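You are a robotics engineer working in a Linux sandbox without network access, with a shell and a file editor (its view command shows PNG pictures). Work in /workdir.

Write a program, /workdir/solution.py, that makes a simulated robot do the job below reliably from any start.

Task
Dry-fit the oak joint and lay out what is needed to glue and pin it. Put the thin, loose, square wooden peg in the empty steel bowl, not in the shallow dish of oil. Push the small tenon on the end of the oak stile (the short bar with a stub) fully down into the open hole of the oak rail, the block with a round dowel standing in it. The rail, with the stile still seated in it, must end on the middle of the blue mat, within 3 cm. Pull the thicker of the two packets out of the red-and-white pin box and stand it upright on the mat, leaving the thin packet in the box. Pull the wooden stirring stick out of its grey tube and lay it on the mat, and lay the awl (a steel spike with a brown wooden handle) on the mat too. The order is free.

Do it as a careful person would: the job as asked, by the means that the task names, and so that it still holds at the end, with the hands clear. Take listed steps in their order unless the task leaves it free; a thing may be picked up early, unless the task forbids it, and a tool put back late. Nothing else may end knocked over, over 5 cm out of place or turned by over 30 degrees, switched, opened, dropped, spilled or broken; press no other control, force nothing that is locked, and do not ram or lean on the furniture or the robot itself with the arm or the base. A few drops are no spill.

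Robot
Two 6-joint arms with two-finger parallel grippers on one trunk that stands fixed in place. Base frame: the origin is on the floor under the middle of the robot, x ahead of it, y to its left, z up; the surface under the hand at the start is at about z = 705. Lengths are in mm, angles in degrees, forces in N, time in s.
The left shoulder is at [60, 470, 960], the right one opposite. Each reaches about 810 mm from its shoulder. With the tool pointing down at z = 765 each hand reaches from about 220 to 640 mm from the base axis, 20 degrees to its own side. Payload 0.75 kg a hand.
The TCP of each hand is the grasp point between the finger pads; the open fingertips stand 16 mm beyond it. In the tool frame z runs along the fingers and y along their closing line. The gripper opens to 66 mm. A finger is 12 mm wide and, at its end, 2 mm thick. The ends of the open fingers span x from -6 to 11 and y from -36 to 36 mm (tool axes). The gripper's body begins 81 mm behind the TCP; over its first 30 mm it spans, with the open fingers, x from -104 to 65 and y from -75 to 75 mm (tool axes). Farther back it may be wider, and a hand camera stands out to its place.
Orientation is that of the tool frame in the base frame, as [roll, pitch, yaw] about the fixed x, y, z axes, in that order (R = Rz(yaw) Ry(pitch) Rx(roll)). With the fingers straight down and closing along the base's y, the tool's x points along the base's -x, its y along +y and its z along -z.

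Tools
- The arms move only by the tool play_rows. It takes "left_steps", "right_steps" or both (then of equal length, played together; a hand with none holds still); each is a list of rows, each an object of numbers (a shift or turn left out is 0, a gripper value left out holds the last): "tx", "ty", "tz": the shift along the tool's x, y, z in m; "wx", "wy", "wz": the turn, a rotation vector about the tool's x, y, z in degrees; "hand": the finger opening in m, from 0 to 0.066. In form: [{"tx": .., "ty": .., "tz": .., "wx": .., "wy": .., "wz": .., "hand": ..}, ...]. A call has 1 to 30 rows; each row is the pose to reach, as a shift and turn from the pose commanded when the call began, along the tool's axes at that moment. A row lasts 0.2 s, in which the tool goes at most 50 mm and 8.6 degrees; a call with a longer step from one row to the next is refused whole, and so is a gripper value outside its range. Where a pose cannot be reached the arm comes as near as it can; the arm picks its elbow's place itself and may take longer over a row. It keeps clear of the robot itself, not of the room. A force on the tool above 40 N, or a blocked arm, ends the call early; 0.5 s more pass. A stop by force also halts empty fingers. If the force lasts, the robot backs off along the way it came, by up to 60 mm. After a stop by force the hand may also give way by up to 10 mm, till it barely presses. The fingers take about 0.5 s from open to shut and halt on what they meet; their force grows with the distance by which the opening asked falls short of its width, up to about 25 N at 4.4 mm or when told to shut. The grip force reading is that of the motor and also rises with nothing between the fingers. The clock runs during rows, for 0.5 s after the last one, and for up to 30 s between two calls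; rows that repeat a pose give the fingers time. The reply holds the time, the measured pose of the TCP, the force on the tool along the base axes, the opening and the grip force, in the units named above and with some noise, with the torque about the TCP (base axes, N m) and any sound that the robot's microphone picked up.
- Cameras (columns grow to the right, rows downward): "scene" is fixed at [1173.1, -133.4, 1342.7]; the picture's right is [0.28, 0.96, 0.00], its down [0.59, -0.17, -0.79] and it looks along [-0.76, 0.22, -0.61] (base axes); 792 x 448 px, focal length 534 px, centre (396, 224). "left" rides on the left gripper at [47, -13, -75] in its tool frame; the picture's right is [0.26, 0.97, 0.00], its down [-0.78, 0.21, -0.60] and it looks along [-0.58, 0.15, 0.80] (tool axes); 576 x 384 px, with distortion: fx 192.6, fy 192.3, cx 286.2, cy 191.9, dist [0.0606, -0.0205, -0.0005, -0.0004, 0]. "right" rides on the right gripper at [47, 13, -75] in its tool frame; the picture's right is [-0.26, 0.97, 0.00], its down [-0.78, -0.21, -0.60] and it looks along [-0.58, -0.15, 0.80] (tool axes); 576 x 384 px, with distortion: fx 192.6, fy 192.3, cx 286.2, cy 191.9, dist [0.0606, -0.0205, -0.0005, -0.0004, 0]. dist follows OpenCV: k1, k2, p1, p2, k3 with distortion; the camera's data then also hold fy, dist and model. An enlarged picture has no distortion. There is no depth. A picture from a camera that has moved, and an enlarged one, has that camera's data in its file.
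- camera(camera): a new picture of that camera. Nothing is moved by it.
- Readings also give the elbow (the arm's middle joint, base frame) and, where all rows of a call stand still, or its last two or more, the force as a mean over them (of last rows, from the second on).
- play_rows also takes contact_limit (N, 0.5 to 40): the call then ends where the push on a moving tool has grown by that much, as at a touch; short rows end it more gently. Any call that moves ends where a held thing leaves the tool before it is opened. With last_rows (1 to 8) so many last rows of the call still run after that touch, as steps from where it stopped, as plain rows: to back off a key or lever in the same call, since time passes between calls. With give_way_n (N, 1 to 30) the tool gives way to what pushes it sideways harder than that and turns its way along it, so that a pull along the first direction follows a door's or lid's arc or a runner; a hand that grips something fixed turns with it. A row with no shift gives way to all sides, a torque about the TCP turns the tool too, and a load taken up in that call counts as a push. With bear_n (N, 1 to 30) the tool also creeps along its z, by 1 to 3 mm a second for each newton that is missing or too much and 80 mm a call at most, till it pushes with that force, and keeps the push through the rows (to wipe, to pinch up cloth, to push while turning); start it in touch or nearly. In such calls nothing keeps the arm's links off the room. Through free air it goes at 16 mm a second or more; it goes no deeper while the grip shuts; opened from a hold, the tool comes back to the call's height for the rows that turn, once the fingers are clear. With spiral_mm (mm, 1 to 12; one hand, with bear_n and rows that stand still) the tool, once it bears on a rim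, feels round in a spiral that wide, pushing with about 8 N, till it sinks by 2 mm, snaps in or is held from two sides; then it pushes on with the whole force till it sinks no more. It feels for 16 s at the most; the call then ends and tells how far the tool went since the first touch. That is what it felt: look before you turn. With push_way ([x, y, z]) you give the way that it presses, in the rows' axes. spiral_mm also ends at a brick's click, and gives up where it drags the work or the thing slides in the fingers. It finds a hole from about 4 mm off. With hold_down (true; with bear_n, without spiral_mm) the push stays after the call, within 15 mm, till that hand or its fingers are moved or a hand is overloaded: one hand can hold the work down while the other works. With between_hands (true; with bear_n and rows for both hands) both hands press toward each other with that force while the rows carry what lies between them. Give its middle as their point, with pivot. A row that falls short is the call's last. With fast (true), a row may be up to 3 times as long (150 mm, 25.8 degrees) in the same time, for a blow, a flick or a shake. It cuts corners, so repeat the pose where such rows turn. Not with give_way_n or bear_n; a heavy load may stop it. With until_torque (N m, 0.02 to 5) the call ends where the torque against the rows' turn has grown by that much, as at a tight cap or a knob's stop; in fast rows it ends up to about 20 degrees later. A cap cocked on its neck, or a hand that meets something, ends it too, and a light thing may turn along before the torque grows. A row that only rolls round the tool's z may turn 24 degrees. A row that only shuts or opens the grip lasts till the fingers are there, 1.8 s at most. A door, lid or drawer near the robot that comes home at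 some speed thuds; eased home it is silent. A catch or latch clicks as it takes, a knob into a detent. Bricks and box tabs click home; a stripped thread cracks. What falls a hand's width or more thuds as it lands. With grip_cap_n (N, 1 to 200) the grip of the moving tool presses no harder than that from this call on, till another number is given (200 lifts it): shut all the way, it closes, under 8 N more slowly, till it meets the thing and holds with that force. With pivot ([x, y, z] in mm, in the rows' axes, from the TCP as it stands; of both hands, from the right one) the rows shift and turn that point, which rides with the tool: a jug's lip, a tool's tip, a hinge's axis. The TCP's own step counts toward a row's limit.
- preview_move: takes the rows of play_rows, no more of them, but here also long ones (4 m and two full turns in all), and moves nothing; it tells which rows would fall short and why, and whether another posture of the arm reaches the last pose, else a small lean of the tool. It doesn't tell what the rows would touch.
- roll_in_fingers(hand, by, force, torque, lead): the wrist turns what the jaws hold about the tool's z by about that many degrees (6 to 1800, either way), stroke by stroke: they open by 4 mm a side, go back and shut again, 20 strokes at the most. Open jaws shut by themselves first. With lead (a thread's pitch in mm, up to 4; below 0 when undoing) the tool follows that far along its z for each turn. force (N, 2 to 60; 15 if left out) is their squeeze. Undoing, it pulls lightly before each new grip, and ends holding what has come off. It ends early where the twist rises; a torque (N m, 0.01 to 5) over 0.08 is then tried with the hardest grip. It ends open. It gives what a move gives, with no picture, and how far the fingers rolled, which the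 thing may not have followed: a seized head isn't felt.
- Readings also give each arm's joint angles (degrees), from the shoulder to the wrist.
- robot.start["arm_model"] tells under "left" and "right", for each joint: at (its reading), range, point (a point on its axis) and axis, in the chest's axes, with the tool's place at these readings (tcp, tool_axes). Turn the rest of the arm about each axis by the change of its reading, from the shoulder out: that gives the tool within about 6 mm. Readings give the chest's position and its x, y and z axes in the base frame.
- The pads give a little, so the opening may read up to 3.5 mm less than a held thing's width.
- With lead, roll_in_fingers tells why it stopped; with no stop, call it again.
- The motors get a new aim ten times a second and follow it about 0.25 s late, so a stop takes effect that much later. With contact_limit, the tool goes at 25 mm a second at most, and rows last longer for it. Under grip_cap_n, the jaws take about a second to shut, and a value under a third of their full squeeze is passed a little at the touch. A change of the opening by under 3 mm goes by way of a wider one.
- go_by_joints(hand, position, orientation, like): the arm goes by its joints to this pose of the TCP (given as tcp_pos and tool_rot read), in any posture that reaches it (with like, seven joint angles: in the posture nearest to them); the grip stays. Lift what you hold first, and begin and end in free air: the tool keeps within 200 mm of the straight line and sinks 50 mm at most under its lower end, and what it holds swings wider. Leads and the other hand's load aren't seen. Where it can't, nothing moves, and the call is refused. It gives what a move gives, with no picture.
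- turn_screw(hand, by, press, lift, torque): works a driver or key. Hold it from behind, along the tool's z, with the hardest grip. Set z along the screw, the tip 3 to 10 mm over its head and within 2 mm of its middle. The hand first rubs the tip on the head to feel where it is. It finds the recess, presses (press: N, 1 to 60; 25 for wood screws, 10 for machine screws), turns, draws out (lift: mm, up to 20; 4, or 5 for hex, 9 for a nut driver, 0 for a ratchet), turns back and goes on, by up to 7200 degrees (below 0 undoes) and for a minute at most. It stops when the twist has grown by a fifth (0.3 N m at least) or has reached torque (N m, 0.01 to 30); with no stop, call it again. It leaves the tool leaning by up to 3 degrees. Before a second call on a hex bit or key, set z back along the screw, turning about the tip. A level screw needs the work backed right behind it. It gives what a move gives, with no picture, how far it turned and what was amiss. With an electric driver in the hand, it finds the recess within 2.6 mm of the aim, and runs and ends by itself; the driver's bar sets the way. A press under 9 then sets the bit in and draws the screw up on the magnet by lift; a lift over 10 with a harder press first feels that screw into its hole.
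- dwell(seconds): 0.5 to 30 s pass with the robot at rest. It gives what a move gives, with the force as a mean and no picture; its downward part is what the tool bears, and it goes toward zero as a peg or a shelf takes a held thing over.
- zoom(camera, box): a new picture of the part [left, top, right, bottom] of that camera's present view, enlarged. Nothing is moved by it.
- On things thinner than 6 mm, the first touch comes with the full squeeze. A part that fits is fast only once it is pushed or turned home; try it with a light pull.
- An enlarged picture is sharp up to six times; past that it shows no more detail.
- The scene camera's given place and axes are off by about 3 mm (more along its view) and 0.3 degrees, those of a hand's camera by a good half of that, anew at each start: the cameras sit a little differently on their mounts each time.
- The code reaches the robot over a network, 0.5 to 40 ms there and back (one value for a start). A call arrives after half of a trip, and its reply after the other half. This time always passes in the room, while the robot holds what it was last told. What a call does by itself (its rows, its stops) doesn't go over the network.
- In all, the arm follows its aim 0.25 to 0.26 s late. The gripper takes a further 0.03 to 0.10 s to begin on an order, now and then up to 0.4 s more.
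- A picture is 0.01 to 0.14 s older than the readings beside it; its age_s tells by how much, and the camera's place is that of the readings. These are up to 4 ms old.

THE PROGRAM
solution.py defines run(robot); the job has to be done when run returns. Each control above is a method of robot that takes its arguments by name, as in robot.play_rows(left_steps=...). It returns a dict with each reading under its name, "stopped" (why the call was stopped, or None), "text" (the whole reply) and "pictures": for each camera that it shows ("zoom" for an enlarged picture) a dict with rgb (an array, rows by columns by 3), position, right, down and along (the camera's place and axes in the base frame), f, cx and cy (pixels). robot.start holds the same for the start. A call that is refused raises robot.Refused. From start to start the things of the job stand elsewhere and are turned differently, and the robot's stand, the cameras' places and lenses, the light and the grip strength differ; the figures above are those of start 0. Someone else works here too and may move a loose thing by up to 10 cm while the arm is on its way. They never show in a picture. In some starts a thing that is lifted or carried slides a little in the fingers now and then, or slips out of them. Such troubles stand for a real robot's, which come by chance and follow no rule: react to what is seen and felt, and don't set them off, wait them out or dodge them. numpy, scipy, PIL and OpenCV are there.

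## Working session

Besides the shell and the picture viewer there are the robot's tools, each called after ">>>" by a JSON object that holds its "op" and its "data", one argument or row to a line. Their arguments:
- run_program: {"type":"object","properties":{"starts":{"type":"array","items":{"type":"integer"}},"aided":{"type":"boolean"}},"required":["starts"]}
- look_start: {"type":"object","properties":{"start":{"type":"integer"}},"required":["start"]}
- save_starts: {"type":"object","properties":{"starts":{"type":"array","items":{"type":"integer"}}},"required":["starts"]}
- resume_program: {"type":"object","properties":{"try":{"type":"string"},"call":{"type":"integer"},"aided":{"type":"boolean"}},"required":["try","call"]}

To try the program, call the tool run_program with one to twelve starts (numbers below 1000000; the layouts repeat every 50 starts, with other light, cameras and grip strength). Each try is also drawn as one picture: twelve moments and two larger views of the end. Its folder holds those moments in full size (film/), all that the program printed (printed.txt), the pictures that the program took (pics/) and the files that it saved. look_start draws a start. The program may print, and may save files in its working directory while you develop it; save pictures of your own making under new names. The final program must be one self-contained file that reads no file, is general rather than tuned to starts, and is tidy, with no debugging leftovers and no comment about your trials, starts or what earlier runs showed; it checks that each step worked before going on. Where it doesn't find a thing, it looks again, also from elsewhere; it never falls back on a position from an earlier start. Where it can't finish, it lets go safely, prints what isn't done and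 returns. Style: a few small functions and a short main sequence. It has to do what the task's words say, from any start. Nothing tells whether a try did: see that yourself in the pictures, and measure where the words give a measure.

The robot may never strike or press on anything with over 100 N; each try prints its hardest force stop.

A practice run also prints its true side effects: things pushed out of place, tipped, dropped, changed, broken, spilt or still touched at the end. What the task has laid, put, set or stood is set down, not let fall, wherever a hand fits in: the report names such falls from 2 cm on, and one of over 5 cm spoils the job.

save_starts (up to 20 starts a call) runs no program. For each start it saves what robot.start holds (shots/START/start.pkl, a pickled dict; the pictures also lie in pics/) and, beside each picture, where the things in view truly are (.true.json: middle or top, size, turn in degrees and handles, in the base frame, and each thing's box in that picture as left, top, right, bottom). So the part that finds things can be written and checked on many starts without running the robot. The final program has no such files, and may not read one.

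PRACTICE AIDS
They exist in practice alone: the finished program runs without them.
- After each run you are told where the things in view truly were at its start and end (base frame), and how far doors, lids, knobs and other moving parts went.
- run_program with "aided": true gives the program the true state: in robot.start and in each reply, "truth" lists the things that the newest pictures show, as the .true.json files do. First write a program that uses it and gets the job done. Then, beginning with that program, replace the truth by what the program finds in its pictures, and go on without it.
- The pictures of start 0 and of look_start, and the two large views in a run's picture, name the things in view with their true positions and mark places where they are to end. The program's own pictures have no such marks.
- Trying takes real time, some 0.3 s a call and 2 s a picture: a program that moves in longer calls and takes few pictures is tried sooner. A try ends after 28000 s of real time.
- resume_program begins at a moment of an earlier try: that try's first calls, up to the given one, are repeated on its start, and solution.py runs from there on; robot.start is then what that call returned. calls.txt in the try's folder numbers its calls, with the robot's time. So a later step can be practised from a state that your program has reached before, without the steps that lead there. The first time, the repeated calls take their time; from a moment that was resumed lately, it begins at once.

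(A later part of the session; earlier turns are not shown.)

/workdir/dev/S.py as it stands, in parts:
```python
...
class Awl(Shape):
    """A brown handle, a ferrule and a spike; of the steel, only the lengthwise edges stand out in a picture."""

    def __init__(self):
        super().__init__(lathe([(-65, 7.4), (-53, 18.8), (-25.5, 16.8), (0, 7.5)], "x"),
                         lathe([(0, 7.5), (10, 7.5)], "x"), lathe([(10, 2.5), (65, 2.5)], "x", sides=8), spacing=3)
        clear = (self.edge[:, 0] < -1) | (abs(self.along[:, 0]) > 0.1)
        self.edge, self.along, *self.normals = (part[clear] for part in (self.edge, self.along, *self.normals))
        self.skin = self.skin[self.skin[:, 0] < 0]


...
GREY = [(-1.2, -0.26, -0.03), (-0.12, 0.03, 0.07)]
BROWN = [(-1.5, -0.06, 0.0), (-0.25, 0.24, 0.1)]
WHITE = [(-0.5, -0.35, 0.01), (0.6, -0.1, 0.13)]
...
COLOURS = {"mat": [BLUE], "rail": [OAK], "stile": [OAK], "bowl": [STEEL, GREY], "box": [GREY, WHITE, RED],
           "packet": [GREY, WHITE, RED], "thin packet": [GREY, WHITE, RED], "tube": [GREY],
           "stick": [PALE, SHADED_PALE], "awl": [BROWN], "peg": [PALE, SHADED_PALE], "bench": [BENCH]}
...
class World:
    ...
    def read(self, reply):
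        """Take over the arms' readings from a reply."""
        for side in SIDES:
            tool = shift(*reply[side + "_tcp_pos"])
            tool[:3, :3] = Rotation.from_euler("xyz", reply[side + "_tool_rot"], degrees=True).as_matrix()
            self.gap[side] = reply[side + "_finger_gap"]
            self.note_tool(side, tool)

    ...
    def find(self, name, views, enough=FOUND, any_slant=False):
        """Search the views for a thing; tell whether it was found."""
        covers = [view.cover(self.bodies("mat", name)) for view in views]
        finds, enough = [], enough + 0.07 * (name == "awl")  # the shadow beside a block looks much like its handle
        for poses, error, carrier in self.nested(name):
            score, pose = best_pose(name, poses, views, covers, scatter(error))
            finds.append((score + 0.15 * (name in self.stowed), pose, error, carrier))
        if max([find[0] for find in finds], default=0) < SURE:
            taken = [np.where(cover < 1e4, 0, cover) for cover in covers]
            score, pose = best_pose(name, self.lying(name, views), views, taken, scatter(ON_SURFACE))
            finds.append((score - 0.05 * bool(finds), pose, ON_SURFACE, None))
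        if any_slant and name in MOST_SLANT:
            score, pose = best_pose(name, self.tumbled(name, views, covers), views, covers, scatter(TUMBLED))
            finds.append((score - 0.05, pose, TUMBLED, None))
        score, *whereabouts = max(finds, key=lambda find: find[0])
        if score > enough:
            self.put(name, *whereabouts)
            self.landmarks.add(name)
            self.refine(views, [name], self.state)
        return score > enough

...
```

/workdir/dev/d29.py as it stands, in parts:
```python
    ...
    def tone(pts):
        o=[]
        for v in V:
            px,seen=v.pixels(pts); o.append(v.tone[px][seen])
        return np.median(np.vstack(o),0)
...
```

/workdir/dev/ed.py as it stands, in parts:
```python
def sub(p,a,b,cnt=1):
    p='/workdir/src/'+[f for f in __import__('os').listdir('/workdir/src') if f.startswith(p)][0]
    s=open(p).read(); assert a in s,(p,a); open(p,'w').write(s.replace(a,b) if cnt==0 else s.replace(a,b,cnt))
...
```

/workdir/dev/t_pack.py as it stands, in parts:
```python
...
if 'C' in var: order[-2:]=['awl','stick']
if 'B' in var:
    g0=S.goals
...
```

```bash
cd /workdir; cat src/s6*.py; cat dev/mk.py; cat dev/t4.py; cat dev/ed.py
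```

```text
# ---------------------------------------------------------------- the work

JOINERY, SUPPLIES = ("rail", "stile"), ("packet", "stick", "awl")
ORDER = ("peg", *JOINERY, *SUPPLIES)
DESTINATION = {"peg": "bowl", "stile": "rail"}
LIFT = {"packet": 100, "stick": 135}
BENCH_PARTS = [block(330, 380, 130, (x, y, TABLE + 55)) for x in (370, 640) for y in (-170, 190)]
LOOKOUTS = [("right", (290, -150, 1020)), ("left", (380, 170, 1030)), ("left", (540, 290, 1000)),
            ("right", (480, -220, 960)), ("right", (300, -60, 930)), ("left", (440, 120, 960))]
ATTEMPTS, ROUNDS, PECKS = 4, 3, 8


class Worker:
    """Looks for the things and moves them with both arms."""

    def __init__(self, robot):
        self.world, self.unseen = World(robot), set()
        self.setbacks, self.stops = {name: [] for name in ORDER}, dict.fromkeys(ORDER, 0)
        self.mishaps = Setback, robot.Refused, ValueError
        self.arms = {side: Arm(self.world, side) for side in SIDES}
        for arm in self.arms.values():
            arm.reset_aim()

    def arm(self, side):
        """One arm to work with, after the other has got out of its way."""
        self.arms[SIDES[side == "left"]].park()
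        return self.arms[side]

    def park(self):
        for arm in self.arms.values():
            arm.park()

    def survey(self, lookouts=0, names=()):
        """Look over the bench, from ever more places, until all things are known; check the named ones closely."""
        world, views = self.world, []
        self.park()
        for stage, (side, point) in enumerate([(None, None), *LOOKOUTS]):
            if side is None:
                views += world.look(*(("scene", part) for part in BENCH_PARTS))
            elif not world.held(side):
                self.arm(side).travel(tool_pose(point), WIDE_OPEN)
                views += world.look((side, None), (side, block(200, 300, 1, (point[0] + 60, point[1], TABLE))))
            world.review(views, names)
            for name in world.missing():
                world.find(name, views, SURE if stage < lookouts else FOUND, any_slant=stage == len(LOOKOUTS))
            if stage >= lookouts and self.unseen.issuperset(world.missing()):
                break
        self.unseen = set(world.missing())

    def look_anew(self, name):
        """Doubt all that is believed, and search for the thing from scratch unless it is in a hand."""
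        if not self.world.holder(name):
            self.world.forget(name)
        self.survey(2, SHAPES)

    def need(self, *names):
        """Search for what has got lost; these things must be known."""
        self.unseen -= set(names)
        if not self.unseen.issuperset(self.world.missing()):
            self.survey()
        self.world.expect(*names)

    def watch(self, arm, names, wide=False):
        """Look closely at things, and see that they are where they are believed to be."""
        world, points = self.world, self.world.surroundings(*names)
        world.review(world.look(*[(arm.side, None)] * wide, ("scene", points), (arm.side, points)), names)
        world.expect(*names)

    def confirm(self, arm, name, hand, width, grace):
        """See that a planned pose of the hand is still within reach and free."""
        if max(posture_cost(self.world, arm.side, hand[None], width, grace + 2.5)[0],
               crowding(clouds(self.world, name), hand, width, grace + 2.5)) >= NEVER:
            raise Setback(f"the hand no longer fits at the {name}")

    def mood(self, name):
        """How many setbacks and how many stopovers a thing has had."""
        return len(self.setbacks[name]), self.stops[name]

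    def take_hold(self, name):
        """Grip a thing where it is, and tell the arm that holds it."""
        world = self.world
        if name in JOINERY and world.carrier("peg") == "rail":
            raise Setback("the peg still lies on the rail")
        side, hold, width, grace = choose_grip(world, name, *self.mood(name))
        arm, planned = self.arm(side), world.pose(name) @ hold

        def aim(wide):
            self.watch(arm, [name], wide)
            if norm(between(planned, world.pose(name) @ hold) * [1, 1, 1, 2, 2, 2]) > 25:
                raise Setback(f"the {name} has moved")
            self.confirm(arm, name, world.pose(name) @ hold, width, grace)
            return world.pose(name) @ hold

        arm.travel(planned @ shift(z=-APPROACH), WIDE_OPEN)
        arm.slide(aim(True) @ shift(z=-28))
        hand = aim(False)
        arm.settle(hand @ shift(z=-28), gap=opening(width))
        self.grasp(arm, name, hand, width)
        world.put(name, arm.pose @ twist(between(arm.pose, hand) * [1, 0, 1, 0, 1, 0]) @ inv(hold), IN_FINGERS, side)
        arm.width = width
        return arm

    def pick_up(self, name):
        arm, axis = self.take_hold(name), self.world.pose(name)[:3, 0]
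        way = axis * np.sign(axis[2]) if abs(axis[2]) > 0.9 else np.array([0, 0, 1])
        arm.slide(shift(*way * LIFT.get(name, 50)) @ arm.pose)
        self.check_hold(arm, name)

    def grasp(self, arm, name, hand, width):
        """Shut the fingers on a thing, a little higher up if they catch something beside it too."""
        for rise in (0, 2.5, 5):
            arm.slide(shift(z=rise) @ hand, 5, opening(width))
            arm.settle(shift(z=rise) @ hand, 1.8)
            if norm(between(arm.pose, hand)[:3]) > 10:
                break
            gap = arm.fingers(0)
            if width - min(width / 2, 7) < gap < width + 0.8:
                return
            arm.fingers(opening(width))
            if gap < width:
                break
        arm.let_go(width)
        raise Setback(f"the fingers missed the {name}")

    def check_hold(self, arm, name):
        """Make sure that the thing is still in the fingers, and see how it sits there."""
        if arm.has_lost():
            raise Setback(f"the {name} has slipped out of the fingers")
        self.watch(arm, [name])

    def hand_for(self, arm, name, pose, height=0):
        """The pose of the hand that holds the thing so high over the pose."""
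        return shift(z=height) @ pose @ inv(self.world.pose(name)) @ arm.pose

    def set_down(self, name):
        world, arm = self.world, self.arm(self.world.holder(name))
        pose, final, grace = choose_place(world, arm.side, name, arm.width, *self.mood(name))
        base = DESTINATION.get(name, "mat")
        seating, planned = final and name == "stile", world.pose(base)
        arm.travel(self.hand_for(arm, name, pose, APPROACH))
        self.check_hold(arm, name)
        self.watch(arm, [base] if final else [name], wide=True)
        if final:
            moved = world.pose(base) @ inv(planned) if seating else shift(*(world.pose(base) - planned)[:2, 3])
            if norm((moved @ pose - pose)[:3, 3]) > 15:
                raise Setback(f"the {base} has moved")
            pose = moved @ pose
        self.confirm(arm, name, self.hand_for(arm, name, pose), arm.width, grace)
        if seating:
            self.insert(arm, inv(world.pose(base)) @ pose)
            self.push_home(arm)
        else:
            arm.slide(self.hand_for(arm, name, pose, 14))
            self.check_hold(arm, name)
            arm.slide(self.hand_for(arm, name, pose, -1), 4)
            self.stops[name] += not final
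            nest = (LEANING, base) if final and name == "peg" else ()
            self.release(arm, name, come_to_rest(world, name, pose), *nest)

    def release(self, arm, name, *whereabouts):
        """Let go of a thing, and see how it has come to lie."""
        self.world.put(name, *whereabouts)
        arm.let_go(arm.width)
        self.watch(arm, [name])

    def push_home(self, arm):
        """Push the held stile, whose tenon is in the mortise, down on to the rail, and let go."""
        world = self.world
        seat = min(SEATS, key=lambda seat: norm(between(world.pose("rail") @ seat, world.pose("stile"))))
        arm.slide(self.hand_for(arm, "stile", world.pose("rail") @ seat, -4), 4)
        self.watch(arm, ["stile", "rail"])
        seat = world.pose("rail") @ seat
        self.release(arm, "stile", shift(z=max((world.pose("stile") - seat)[2, 3], 0)) @ seat, IN_MORTISE, "rail")

    def insert(self, arm, seat):
        """Feed the tenon into the mortise by sight, trying again if it lands on the rim."""
        world = self.world

        def hand(height):
            return self.hand_for(arm, "stile", world.pose("rail") @ seat, height)

        for miss in range(PECKS):
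            arm.slide(hand(TENON_LENGTH + 22))
            self.watch(arm, ["stile", "rail"])
            above = world.readings_for(arm.side, hand(TENON_LENGTH)) - [0, 0.9, 0, 0, 0, 0]
            arm.follow([above], 5)
            self.watch(arm, ["stile", "rail"])
            entered = self.peck(arm, 0.3 * miss * np.array([np.cos(2.4 * miss), np.sin(2.4 * miss), 0]))
            world.put("rail", world.pose("rail"))
            if entered:
                return
        arm.slide(hand(TENON_LENGTH + 22))
        raise Setback("the tenon doesn't go into the mortise")

    def peck(self, arm, aside):
        """Line the tenon up with waist and elbow, lower it with the shoulder, and tell whether it went in."""
        def tip():
            return (self.world.pose("stile") @ shift(TENON_TIP))[:3, 3]

        mouth = (self.world.pose("rail") @ MORTISE)[:3, 3] + aside
        if norm(mouth - tip()) > 20:
            raise Setback("the tenon isn't over the mortise")
        for _ in range(30):
            slopes = arm.slopes(tip())
            way = mouth - tip()
            if norm(way - slopes[:, 1] * way[2] / slopes[2, 1]) < 0.5 or way[2] > -1:
                break
            arm.nudge(np.clip(0.7 * np.linalg.solve(slopes, way), -0.12, 0.12) * [1, 0, 1])
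        arm.nudge([0, (way[2] - 2) / slopes[2, 1], 0], 6)
        arm.nudge(np.linalg.solve(slopes, [0, 0, -8]), 4)
        return tip()[2] < mouth[2] - 4.5

    def done(self, name):
        world = self.world
        base = DESTINATION.get(name, "mat")
        if name not in world.things or base not in world.things or world.holder(name):
            return False
        pose = inv(world.pose(base)) @ world.pose(name)
        if name == "peg":
            return norm(pose[:2, 3]) < 35 and pose[2, 3] < 10
        if name == "stile":
            return pose[2, 0] < -0.98 and norm(pose[:2, 3] - MORTISE[:2, 3]) < 5 and pose[2, 3] < SEATS[0, 2, 3] + 2
        if name == "rail":
            return norm(pose[:2, 3]) < 22
        lowest = apply(pose, SHAPES[name].corners)[:, 2].min()
        level = pose[2, 2] > 0.98 if name == "packet" else abs(pose[2, 0]) < 0.15
        return mat_margin(world, name, world.pose(name)) > -12 and lowest < 8 and level

    def undone(self):
        return [name for name in ORDER if not self.done(name)]

    def put_aside(self, arm):
        """Lay what the hand holds on a free part of the bench."""
        name = self.world.held(arm.side)
        if name:
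            hand = choose_spare_place(self.world, arm.side, name, arm.width)
            self.arm(arm.side).travel(shift(z=LIFT.get(name, APPROACH)) @ hand)
            arm.slide(hand, 5)
            self.world.forget(name)
            arm.let_go(arm.width)

    def failure(self, step, *arguments):
        """Try a step. If it fails, get the hands clear and tell why."""
        try:
            step(*arguments)
            return None
        except self.mishaps as mishap:
            for arm in self.arms.values():
                with suppress(*self.mishaps):
                    arm.back_off()
            return mishap

    def move(self, name):
        """Take a thing one step toward its goal."""
        self.need(name, DESTINATION.get(name, "mat"))
        if self.world.holder(name):
            self.set_down(name)
        elif self.done(name):
            return
        elif name == "stile" and self.world.carrier(name) == "rail":
            self.push_home(self.take_hold(name))
        else:
            self.pick_up(name)

    def bring(self, name):
        """Take a thing to its goal, trying again after each setback; end with empty hands and tell whether it is there."""
        setbacks = self.setbacks[name]
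        limit = len(setbacks) + ATTEMPTS
        for _ in range(4 * ATTEMPTS):
            if not self.done(name) and len(setbacks) < limit and (mishap := self.failure(self.move, name)):
                setbacks.append(str(mishap))
                if len(setbacks) % 2 == 0:
                    self.failure(self.look_anew, name)
        for arm, _ in product(self.arms.values(), range(ATTEMPTS)):
            self.failure(self.put_aside, arm)
        return self.done(name)


def run(robot):
    worker = Worker(robot)
    worker.failure(worker.survey, 2, SHAPES)
    for rounds_left in reversed(range(ROUNDS)):
        for name in ("peg", *JOINERY, "rail", "peg", *SUPPLIES):
            if not worker.bring(name) and name in JOINERY and rounds_left:
                break
        if not worker.failure(worker.survey, 0, ORDER) and not worker.undone():
            break
    worker.failure(worker.park)
    for name in worker.undone():
        print(f"Not done: the {name} is not in its place", *worker.setbacks[name][-1:], sep="; ")
import glob,sys
src=''.join(open(f).read() for f in sorted(glob.glob('/workdir/src/s[0-9]_*.py')))
if 'final' not in sys.argv:
    src+=open('/workdir/dev/hooks.py').read().replace('#COMMON',open('/workdir/dev/common.py').read())
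    for a in sys.argv[1:]: src+='\n'+(open(a).read() if a.endswith('.py') else a)+'\n'
open('/workdir/solution.py','w').write(src)
compile(src,'s','exec'); print(src.count('\n'),'lines')
from tools import *
import sys,S
n,var=sys.argv[1:3]
if 'H' in var:
    sh=SHAPES['awl']; sh.skin=sh.skin[sh.skin[:,0]<0]
if 'R' in var:
    sh=SHAPES['awl']; k=~((abs(sh.along[:,0])<.1)&(sh.edge[:,0]>-1)); sh.edge,sh.along,sh.normals=sh.edge[k],sh.along[k],[a[k] for a in sh.normals]
def lying(self, name, views):
        rest = resting(name)[:2 if name == "stile" else 1]
        spots = grid(span(190, 820, 6), span(-450, 480, 6), TABLE)
        spots[:, 2, 3] = self.height(spots[:, :3, 3])
        middles = spots[:, :3, 3] + [0, 0, rest[0, 2, 3]]
        reach={"mat":60,"box":30}.get(name,0)
        probes = grid((-reach, reach), (-reach, reach))[:, None, :3, 3]
        fits, seen = sum(np.array([view.colour(name)[pixels] * seen, seen]).sum(1)
                         for view in views for pixels, seen in [view.pixels(middles + probes)])
        fits /= seen + 0.01
        for shape, pose in self.bodies("mat", name) if not reach else []:
            fits *= (abs(apply(inv(pose), middles) - shape.centre) > np.ptp(shape.corners, axis=0) / 2).any(1)
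        full_turn = {"bowl": 0, "tube": 0, "rail": 350, "stile": 350, "awl": 350}.get(name, 175)
        yaws = turn("z", span(0, full_turn, 5 if name in ("mat", "stick") else 10))
        return chain(spots[np.argsort(-fits)[:np.clip((fits > 0.25).sum(), 1, 4000)]], yaws, shift(-BALANCE.get(name,0)), rest)
if 'L' in var: World.lying=lying
o=[]; A=[]
for f in sorted(glob.glob('/tmp/sv/*.pkl'))[::int(sys.argv[3]) if sys.argv[3:] else 1]:
    w,V,truth=pickle.load(open(f,'rb'))
    for v in V: v.tone=v.tone.astype(np.float32)
    off=(w.pose('mat')-truth['mat'])[:3,3]; P=truth[n][:2,3]+off[:2]
    if n=='box':
        for m in('box','packet','thin packet','tube','stick','peg'): w.forget(m)
    r=[]
    for k in ((4,8) if n=='awl' else (4,)):
        views=V[:k]; taken=[np.where(c<1e4,0,c) for c in (v.cover(w.bodies('mat',n)) for v in views)]
        C=w.lying(n,views); near=norm(C[:,:2,3]-P,axis=1)<(70 if n=='awl' else 1e4)
        s,p=best_pose(n,C[near],views,taken,scatter(ON_SURFACE)) if near.any() else (0,np.eye(4)); ok=norm(p[:2,3]-P)<7
        s2=best_pose(n,C[~near],views,taken,scatter(ON_SURFACE))[0] if n=='awl' else 0
        r.append(f'{s*100:.0f}{"" if ok else "x"}/{s2*100:.0f}'); A.append((s*ok,s2))
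    o.append(f.split('start')[1][:-4]+':'+','.join(r))
A=np.array(A); print(n,var,' '.join(o),'| mean',A.mean(0).round(3).tolist(),flush=True)
def sub(p,a,b,cnt=1):
    p='/workdir/src/'+[f for f in __import__('os').listdir('/workdir/src') if f.startswith(p)][0]
    s=open(p).read(); assert a in s,(p,a); open(p,'w').write(s.replace(a,b) if cnt==0 else s.replace(a,b,cnt))
def cut(p,a,b,new):
    p='/workdir/src/'+[f for f in __import__('os').listdir('/workdir/src') if f.startswith(p)][0]
    s=open(p).read(); i=s.index(a); j=s.index(b,i) if b else len(s); open(p,'w').write(s[:i]+new+s[j:])
```

```bash
cd /workdir/dev; export OMP_NUM_THREADS=1 OPENBLAS_NUM_THREADS=1; ls /tmp/sv | wc -l; ls /tmp/sv
python3 - <<'E'
s=open('t4.py').read()
if "'B' in var" not in s:
    s=s.replace("if 'L' in var","if 'B' in var: COLOURS['awl']=[[(-2.0,-0.06,0.0),(-0.25,0.24,0.1)]]\nif 'L' in var").replace("for v in V: v.tone=v.tone.astype(np.float32)","for v in V: v.tone=v.tone.astype(np.float32); v.masks={}")
    open('t4.py','w').write(s)
E
(timeout 500 python3 t4.py awl 0 > /tmp/a0.txt 2>&1 &) ; timeout 500 python3 t4.py awl B > /tmp/aB.txt 2>&1; sleep 10; cat /tmp/a0.txt /tmp/aB.txt
```

```text
24
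014_start10.pkl
015_start5.pkl
016_start51.pkl
016_start54.pkl
016_start59.pkl
018_start106.pkl
018_start66.pkl
019_start61.pkl
019_start62.pkl
019_start64.pkl
019_start69.pkl
019_start70.pkl
021_start75.pkl
021_start78.pkl
023_start55.pkl
024_start60.pkl
024_start63.pkl
024_start65.pkl
024_start68.pkl
025_start116.pkl
025_start117.pkl
025_start121.pkl
025_start132.pkl
025_start135.pkl
awl 0 10:77/35,72/36 5:79/32,79/36 51:69/41,70/40 54:78/51,81/50 59:82/41,80/37 106:80/51,83/44 66:75/32,76/35 61:63x/44,85/30 62:76/51,80/47 64:87/31,87/32 69:77/50,82/35 70:75/41,76/42 75:74/32,75/34 78:75/55,80/34 55:73/35,73/36 60:75/35,74/29 63:62/51,78/50 65:77/43,81/42 68:73/30,68/31 116:78/38,71/36 117:61/35,56/41 121:85/36,83/46 132:82/54,78/36 135:76/33,67/42 | mean [0.746, 0.395]
awl B 10:78/36,73/40 5:87/40,84/40 51:69/45,71/44 54:78/51,81/50 59:82/41,80/39 106:83/51,85/46 66:76/33,78/35 61:67x/46,86/30 62:77/51,81/47 64:87/31,87/32 69:80/50,83/35 70:79/41,78/44 75:81/32,80/34 78:78/55,80/39 55:82/35,79/37 60:77/37,75/29 63:62/49,78/50 65:81/44,83/43 68:73/50,68/31 116:79/38,72/35 117:67/36,59/41 121:85/42,83/46 132:82/54,78/36 135:78/33,71/42 | mean [0.766, 0.409]
```

```bash
cd /workdir; sed -n 44,170p src/s3*.py
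```

```text
            self.state[self.slots[side][MOUNT][:3]] = mount_error(self.first[side], self.mounts[side])

    def read(self, reply):
        """Take over the arms' readings from a reply."""
        for side in SIDES:
            tool = shift(*reply[side + "_tcp_pos"])
            tool[:3, :3] = Rotation.from_euler("xyz", reply[side + "_tool_rot"], degrees=True).as_matrix()
            self.gap[side] = reply[side + "_finger_gap"]
            self.note_tool(side, tool)

    def note_tool(self, side, tool):
        """Take over a reading of the tool's pose; what is known of the hand's play fades as it moves."""
        keep = np.exp(-norm(between(self.tool.get(side, tool), tool) * [1, 1, 1, 4, 4, 4]) / 150)
        self.tool[side], self.joints[side] = tool, backward(side, tool)
        slot = self.slots[side][PLAY]
        self.state[slot] *= keep
        self.covariance[slot] *= keep
        self.covariance[:, slot] *= keep
        self.covariance[slot, slot] += PLAY_ERROR ** 2 * (1 - keep ** 2)

    def joint_error(self, side, joints, state):
        """By how much the joints stand beyond their readings: an offset each, and the sag."""
        error = state[..., self.slots[side]]
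        dips = np.radians(np.cumsum(joints[..., [1, 2, 4]], -1) - [80, 90, 90])
        return error[..., JOINT] + (error[..., SAG] * np.cos(dips)) @ np.eye(6)[[1, 2, 4]]

    def hand_at(self, side, joints, state=None):
        """The true pose of a hand whose joints read so."""
        state = self.state if state is None else state
        error = state[..., self.slots[side]]
        hand = forward(side, joints + self.joint_error(side, joints, state)) @ twist(error[..., PLAY])
        hand[..., :3, 3] += error[..., STAND]
        return hand

    def readings_for(self, side, poses):
        """What the joints have to read for the hand to be truly at the poses."""
        error = self.state[self.slots[side]]
        joints = backward(side, shift(*-error[STAND]) @ poses @ inv(twist(error[PLAY])))
        return joints - self.joint_error(side, joints, self.state)

    def pose(self, name, state=None):
        """The pose of a hand or a thing, for one state of the filter or many."""
        state = self.state if state is None else state
        if name in SIDES:
            return self.hand_at(name, self.joints[name], state)
        self.expect(name)
        carrier, pose, _ = self.things[name]
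        centre = shift(*pose[:3, 3])
        pose = centre @ twist(state[..., self.slots[name]]) @ inv(centre) @ pose
        return pose if carrier is None else self.pose(carrier, state) @ pose

    def camera_pose(self, view, state):
        error = state[..., self.slots[view.camera]]
        if view.camera == "scene":
            return view.given @ twist(error)
        return self.pose(view.camera, state) @ self.mounts[view.camera] @ twist(error[..., MOUNT])

    def carrier(self, name):
        """The hand or the other thing that a thing rides with, if any."""
        return self.things[name][0] if name in self.things else None

    def holder(self, name):
        """The hand that carries a thing, or the thing beneath it, if any."""
        carrier = self.carrier(name)
        return self.holder(carrier) if carrier in SHAPES else carrier

    def riders(self, carrier):
        return [name for name in self.things if self.carrier(name) == carrier]

    def held(self, side):
        return next(iter(self.riders(side)), None)

    def expect(self, *names):
        for name in names:
            if name not in self.things:
                raise Setback(f"the {name} isn't to be seen")

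    def missing(self):
        return [name for name in SHAPES if name not in self.things]

    def put(self, name, pose, error=ON_SURFACE, carrier=None):
        """Believe a thing to be at the pose, riding with a hand or another thing if one is given."""
        slot = self.slots[name]
        self.things[name] = carrier, pose if carrier is None else inv(self.pose(carrier)) @ pose, error
        self.state[slot] = self.covariance[slot] = self.covariance[:, slot] = 0
        self.covariance[slot, slot] = np.square(error)
        self.landmarks.discard(name)
        if carrier in SIDES:
            self.stowed.discard(name)

    def forget(self, name):
        self.things.pop(name, None)
        for rider in self.riders(name):
            self.forget(rider)

    def bodies(self, *without):
        return [(SHAPES[name], self.pose(name)) for name in self.things if name not in without]

    def arm_bodies(self, side):
        upper, fore, _ = links(side, self.joints[side])
        return [(LINK, upper), (LINK, fore), (hand_shape(round(self.gap[side])), self.pose(side))]

    def surroundings(self, *names):
        """The corners of a box round the things, with some room to spare."""
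        points = np.vstack([apply(self.pose(name), SHAPES[name].corners) for name in names])
        return block(*np.ptp(points, axis=0) + 30, (points.min(0) + points.max(0)) / 2)

    def height(self, points):
        """The height of the bench or the mat under the points."""
        if "mat" not in self.things:
            return np.full(points.shape[:-1], TABLE)
        return TABLE + 4.0 * (abs(apply(inv(self.pose("mat")), points)[..., :2]) < [160, 100]).all(-1)

    # -------- learning from pictures

    def look(self, *shots):
        """Take pictures in quick succession, as the arms creep, and learn from them.

        Each shot is a camera and the points round which its picture is enlarged, or None.
        """
        boxes = [(camera, None if points is None else self.zoom_box(camera, points)) for camera, points in shots]
        replies = [self.robot.zoom(camera=camera, box=box) if box else self.robot.camera(camera=camera)
                   for camera, box in boxes]
        views = [View(camera, *reply["pictures"].values(), self.benches) for (camera, _), reply in zip(shots, replies)]
        for view in views:
            if view.camera in SIDES:
                self.note_tool(view.camera, self.offsets[view.camera] @ view.given @ inv(self.mounts[view.camera]))
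```

```bash
cd /workdir/dev; cat > e_tmp.py <<'E'
from ed import *
sub('s2','BROWN = [(-1.5, -0.06, 0.0)','BROWN = [(-2.0, -0.06, 0.0)')
sub('s1','"""A brown handle, a ferrule and a spike; of the steel, only the lengthwise edges stand out in a picture."""','"""A brown handle with a neck, and a spike; past the handle, only the lengthwise edges stand out in a picture."""')
sub('s3','enough + 0.07 * (name == "awl")','enough + 0.06 * (name == "awl")')
E
python3 e_tmp.py; python3 mk.py; cp -r ../src src_bak7; cat hooks.py | head -120; cat health.py
```

```text
1702 lines


# ================= dev hooks
import time as _time, pickle as _pickle, traceback as _tb
np.set_printoptions(precision=1,suppress=True,linewidth=200)
#COMMON
class _Rec:
    def __init__(s,r): s.r=r; s.start=r.start; s.Refused=r.Refused; s.n=0; s.log=[]; s.truth={}; s.t=0; s.last=r.start; s.fresh={}; s.seen={}
    def __getattr__(s,k):
        def f(**kw):
            r=getattr(s.r,k)(**kw); s.n+=1
            if 'left_tcp_pos' in r: s.t=r.get('time',s.t); s.last=r
            s.fresh=truth_poses(r['truth']) if r.get('truth') else {}
            s.truth.update(s.fresh); s.seen[s.n]=s.fresh
            s.log.append((s.n,k,kw if k!='play_rows' else {a:(b[-1] if isinstance(b,list) else b) for a,b in kw.items()},{a:b if a!='pictures' else {c:dict(p,rgb=cv2.imencode('.png',p['rgb'])[1]) for c,p in b.items()} for a,b in r.items()}))
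            return r
        return f
def _wrap(cls,name,after):
    old=getattr(cls,name) if cls else globals()[name]
    def new(*a,**k):
        t=_time.process_time(); r=old(*a,**k); after(r,_time.process_time()-t,*a,**k); return r
    setattr(cls,name,new) if cls else globals().__setitem__(name,new)
_F=[]
def _p(*a):
    if not _F: _F.append(open('dbg.txt','w'))
    _print(f'[{_R.n} {_R.t:.0f}s]',*a,file=_F[0],flush=True)
_print=print
def print(*a,**k):
    _p('PRINT',*a)
    if str(a[0]).startswith(('Not','calls','Trace')): _print(*a)
def _err(w,n):
    T=_R.fresh.get(n)
    if T is None or n not in w.things: return ''
    return str((w.pose(n)-T)[:3,3])
def _look(vs,t,w,*shots):
  for k,v in enumerate(vs):
    cam=v.camera; _R.fresh=_R.seen[_R.n-len(vs)+1+k]; _p('look',_R.n-len(vs)+1+k,cam,f'f{v.focal[0]:.0f} {t:.1f}s',' '.join(f'{n[:5]}:{a:.2f}/{b:.2f}{_err(w,n)}' for n,(a,b) in v.support.items() if b>.15))
    cv2.imwrite(f'o{_R.n-len(vs)+1+k:03d}_{cam}.jpg',draw(v,w,False)[...,::-1],[1,88])
  _R.fresh={a:b for k in range(len(vs)) for a,b in _R.seen[_R.n-len(vs)+1+k].items()}
_wrap(World,'look',_look)
_wrap(None,'best_pose',lambda r,t,n,*a:_p('  best',n,f'{r[0]:.2f}',r[1][:3,3],f'{heading(r[1]):.0f} {t:.1f}s',(r[1]-_R.truth[n])[:3,3] if n in _R.truth else ''))
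_wrap(World,'track',lambda r,t,w,n,vs:_p('  track',n,'%.2f/%.2f'%w.check(n,vs),w.pose(n)[:3,3],_err(w,n),'inhand '+str(between(np.eye(4),inv(w.pose(n))@w.pose(w.holder(n)))) if w.holder(n) else '',f'{t:.1f}s'))
def _lean(T): return f'{T[:3,3]} lean {np.degrees(np.arccos(-T[2,2])):.0f} toward {np.degrees(np.arctan2(T[1,2],T[0,2])):.0f} x {heading(T):.0f}'
_wrap(None,'choose_grip',lambda r,t,w,n,*k:_p('GRIP',n,r[0],'w',r[2],'grace',r[3],_lean(w.pose(n)@r[1]),'q',w.readings_for(r[0],w.pose(n)@r[1]),'site',r[1][:3,3],f'{t:.1f}s'))
_wrap(None,'choose_place',lambda r,t,w,s,n,g,*k:_p('PLACE',n,r[1],r[2],r[0][:3,3],f'{heading(r[0]):.0f}','hand',_lean(r[0]@inv(w.pose(n))@w.pose(s)),f'{t:.1f}s'))
def _mv(tag):
    def f(r,t,a,pose,*x,**k): _p('   ',tag,a.side,'miss',(a.pose-pose)[:3,3],between(a.pose,pose)[3:],'at',a.pose[:3,3],'lead',a.aim-a.joints,'F',_R.last[a.side+'_contact_force'],f'{t:.1f}s' if t>.5 else '')
    return f
for _n in('travel','slide','settle'): _wrap(Arm,_n,_mv(_n))
_wrap(Arm,'fingers',lambda r,t,a,g:_p('    fingers',g,'->',r))
def _ng(r,t,a,d,n=1):
    w=a.world; tip=(w.pose('stile')@shift(TENON_TIP))[:3,3]; way=(w.pose('rail')@MORTISE)[:3,3]-tip; s=a.slopes(tip)
    _p('      nudge',np.round(d,2).tolist(),'way',way,'cross',(way-s[:,1]*way[2]/s[2,1])[:2],'lead',(a.aim-a.joints)[:3].round(2).tolist(),'F',_R.last[a.side+'_contact_force'])
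_wrap(Arm,'nudge',_ng)
_wrap(Worker,'peck',lambda r,t,*a:_p('PECK',r))
def _snap(w,tag):
    d={k:v for k,v in w.__dict__.items() if k not in('robot','first','latest')}; _pickle.dump(d,open(f'w{_R.n:03d}_{tag}.pkl','wb'))
_cg,_cp=choose_grip,choose_place
def choose_grip(w,n,*k): _snap(w,'g'+n); return _cg(w,n,*k)
def choose_place(w,s,n,g,*k): _snap(w,'p'+n); return _cp(w,s,n,g,*k)
_run=run
def run(robot):
    global _R
    _R=_Rec(robot); t=_time.process_time()
    try: _run(_R)
    except Exception: print(_tb.format_exc())
    _pickle.dump(_R.log,open('log.pkl','wb')); _pickle.dump(robot.start,open('start.pkl','wb'))
    print('calls',_R.n,'sim',_R.t,'cpu',round(_time.process_time()-t))
_al=World.align
def _align(w,v,d,e):
    c=w.covariance.trace(); p=v.pose.copy(); t=_time.process_time(); r=_al(w,v,d,e); t=_time.process_time()-t
    _p('  ALIGN',v.camera,between(p,v.pose),'wide' if d.any() else '','DOUBTED' if w.covariance.trace()>c+1 else '',f'{e:.2f}->{r:.2f} {t:.1f}s'); return r
World.align=_align
_fl=Worker.failure
def _failure(s,step,*a):
    def st(*a):
        try: step(*a)
        except s.mishaps as e: _p('PRINT',e,'' if isinstance(e,Setback) else _tb.format_exc()); raise
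    return _fl(s,st,*a)
Worker.failure=_failure
import sys,re,glob,numpy as np
for d in sorted(sum((glob.glob(f'/workdir/runs/{p}*') for p in sys.argv[1:]),[])):
    L=open(d+'/dbg.txt').read().splitlines(); ref=np.zeros(3); bad={}; notes=[]; pk=''; low={}
    for l in L:
        m=re.match(r'\[(\d+) ',l)
        if not m: continue
        n=int(m[1])
        if ' look ' in l:
            E={a:(float(s),float(sh),np.array(e.split(),float)) for a,s,sh,e in re.findall(r'(\w+) ?:([\d.]+)/([\d.]+)\[([^\]]*)\]',l)}
            if 'mat' in E and E['mat'][0]>.7: ref=E['mat'][2]
            for a,(s,sh,e) in E.items():
                k=np.linalg.norm(e-ref)
                if k>7: bad.setdefault(a,[]).append((n,round(k)))
        elif 'PRINT' in l and 'calls' not in l: notes.append(f'{n}:'+l.split('PRINT ')[1].replace('the ','')[:75])
        elif 'PECK' in l: pk+='+' if 'True' in l else '-'
        elif 'DOUBTED' in l: notes.append(f'{n}:DOUBT')
        elif 'PLACE' in l and 'False' in l: low[l.split()[3]]=1
    print(d.split('/')[-1],'peck',pk,'stop',list(low),{a:f'{v[0][0]}-{v[-1][0]}x{len(v)} max{max(k for _,k in v)}' for a,v in bad.items()},'|',' | '.join(notes))
```

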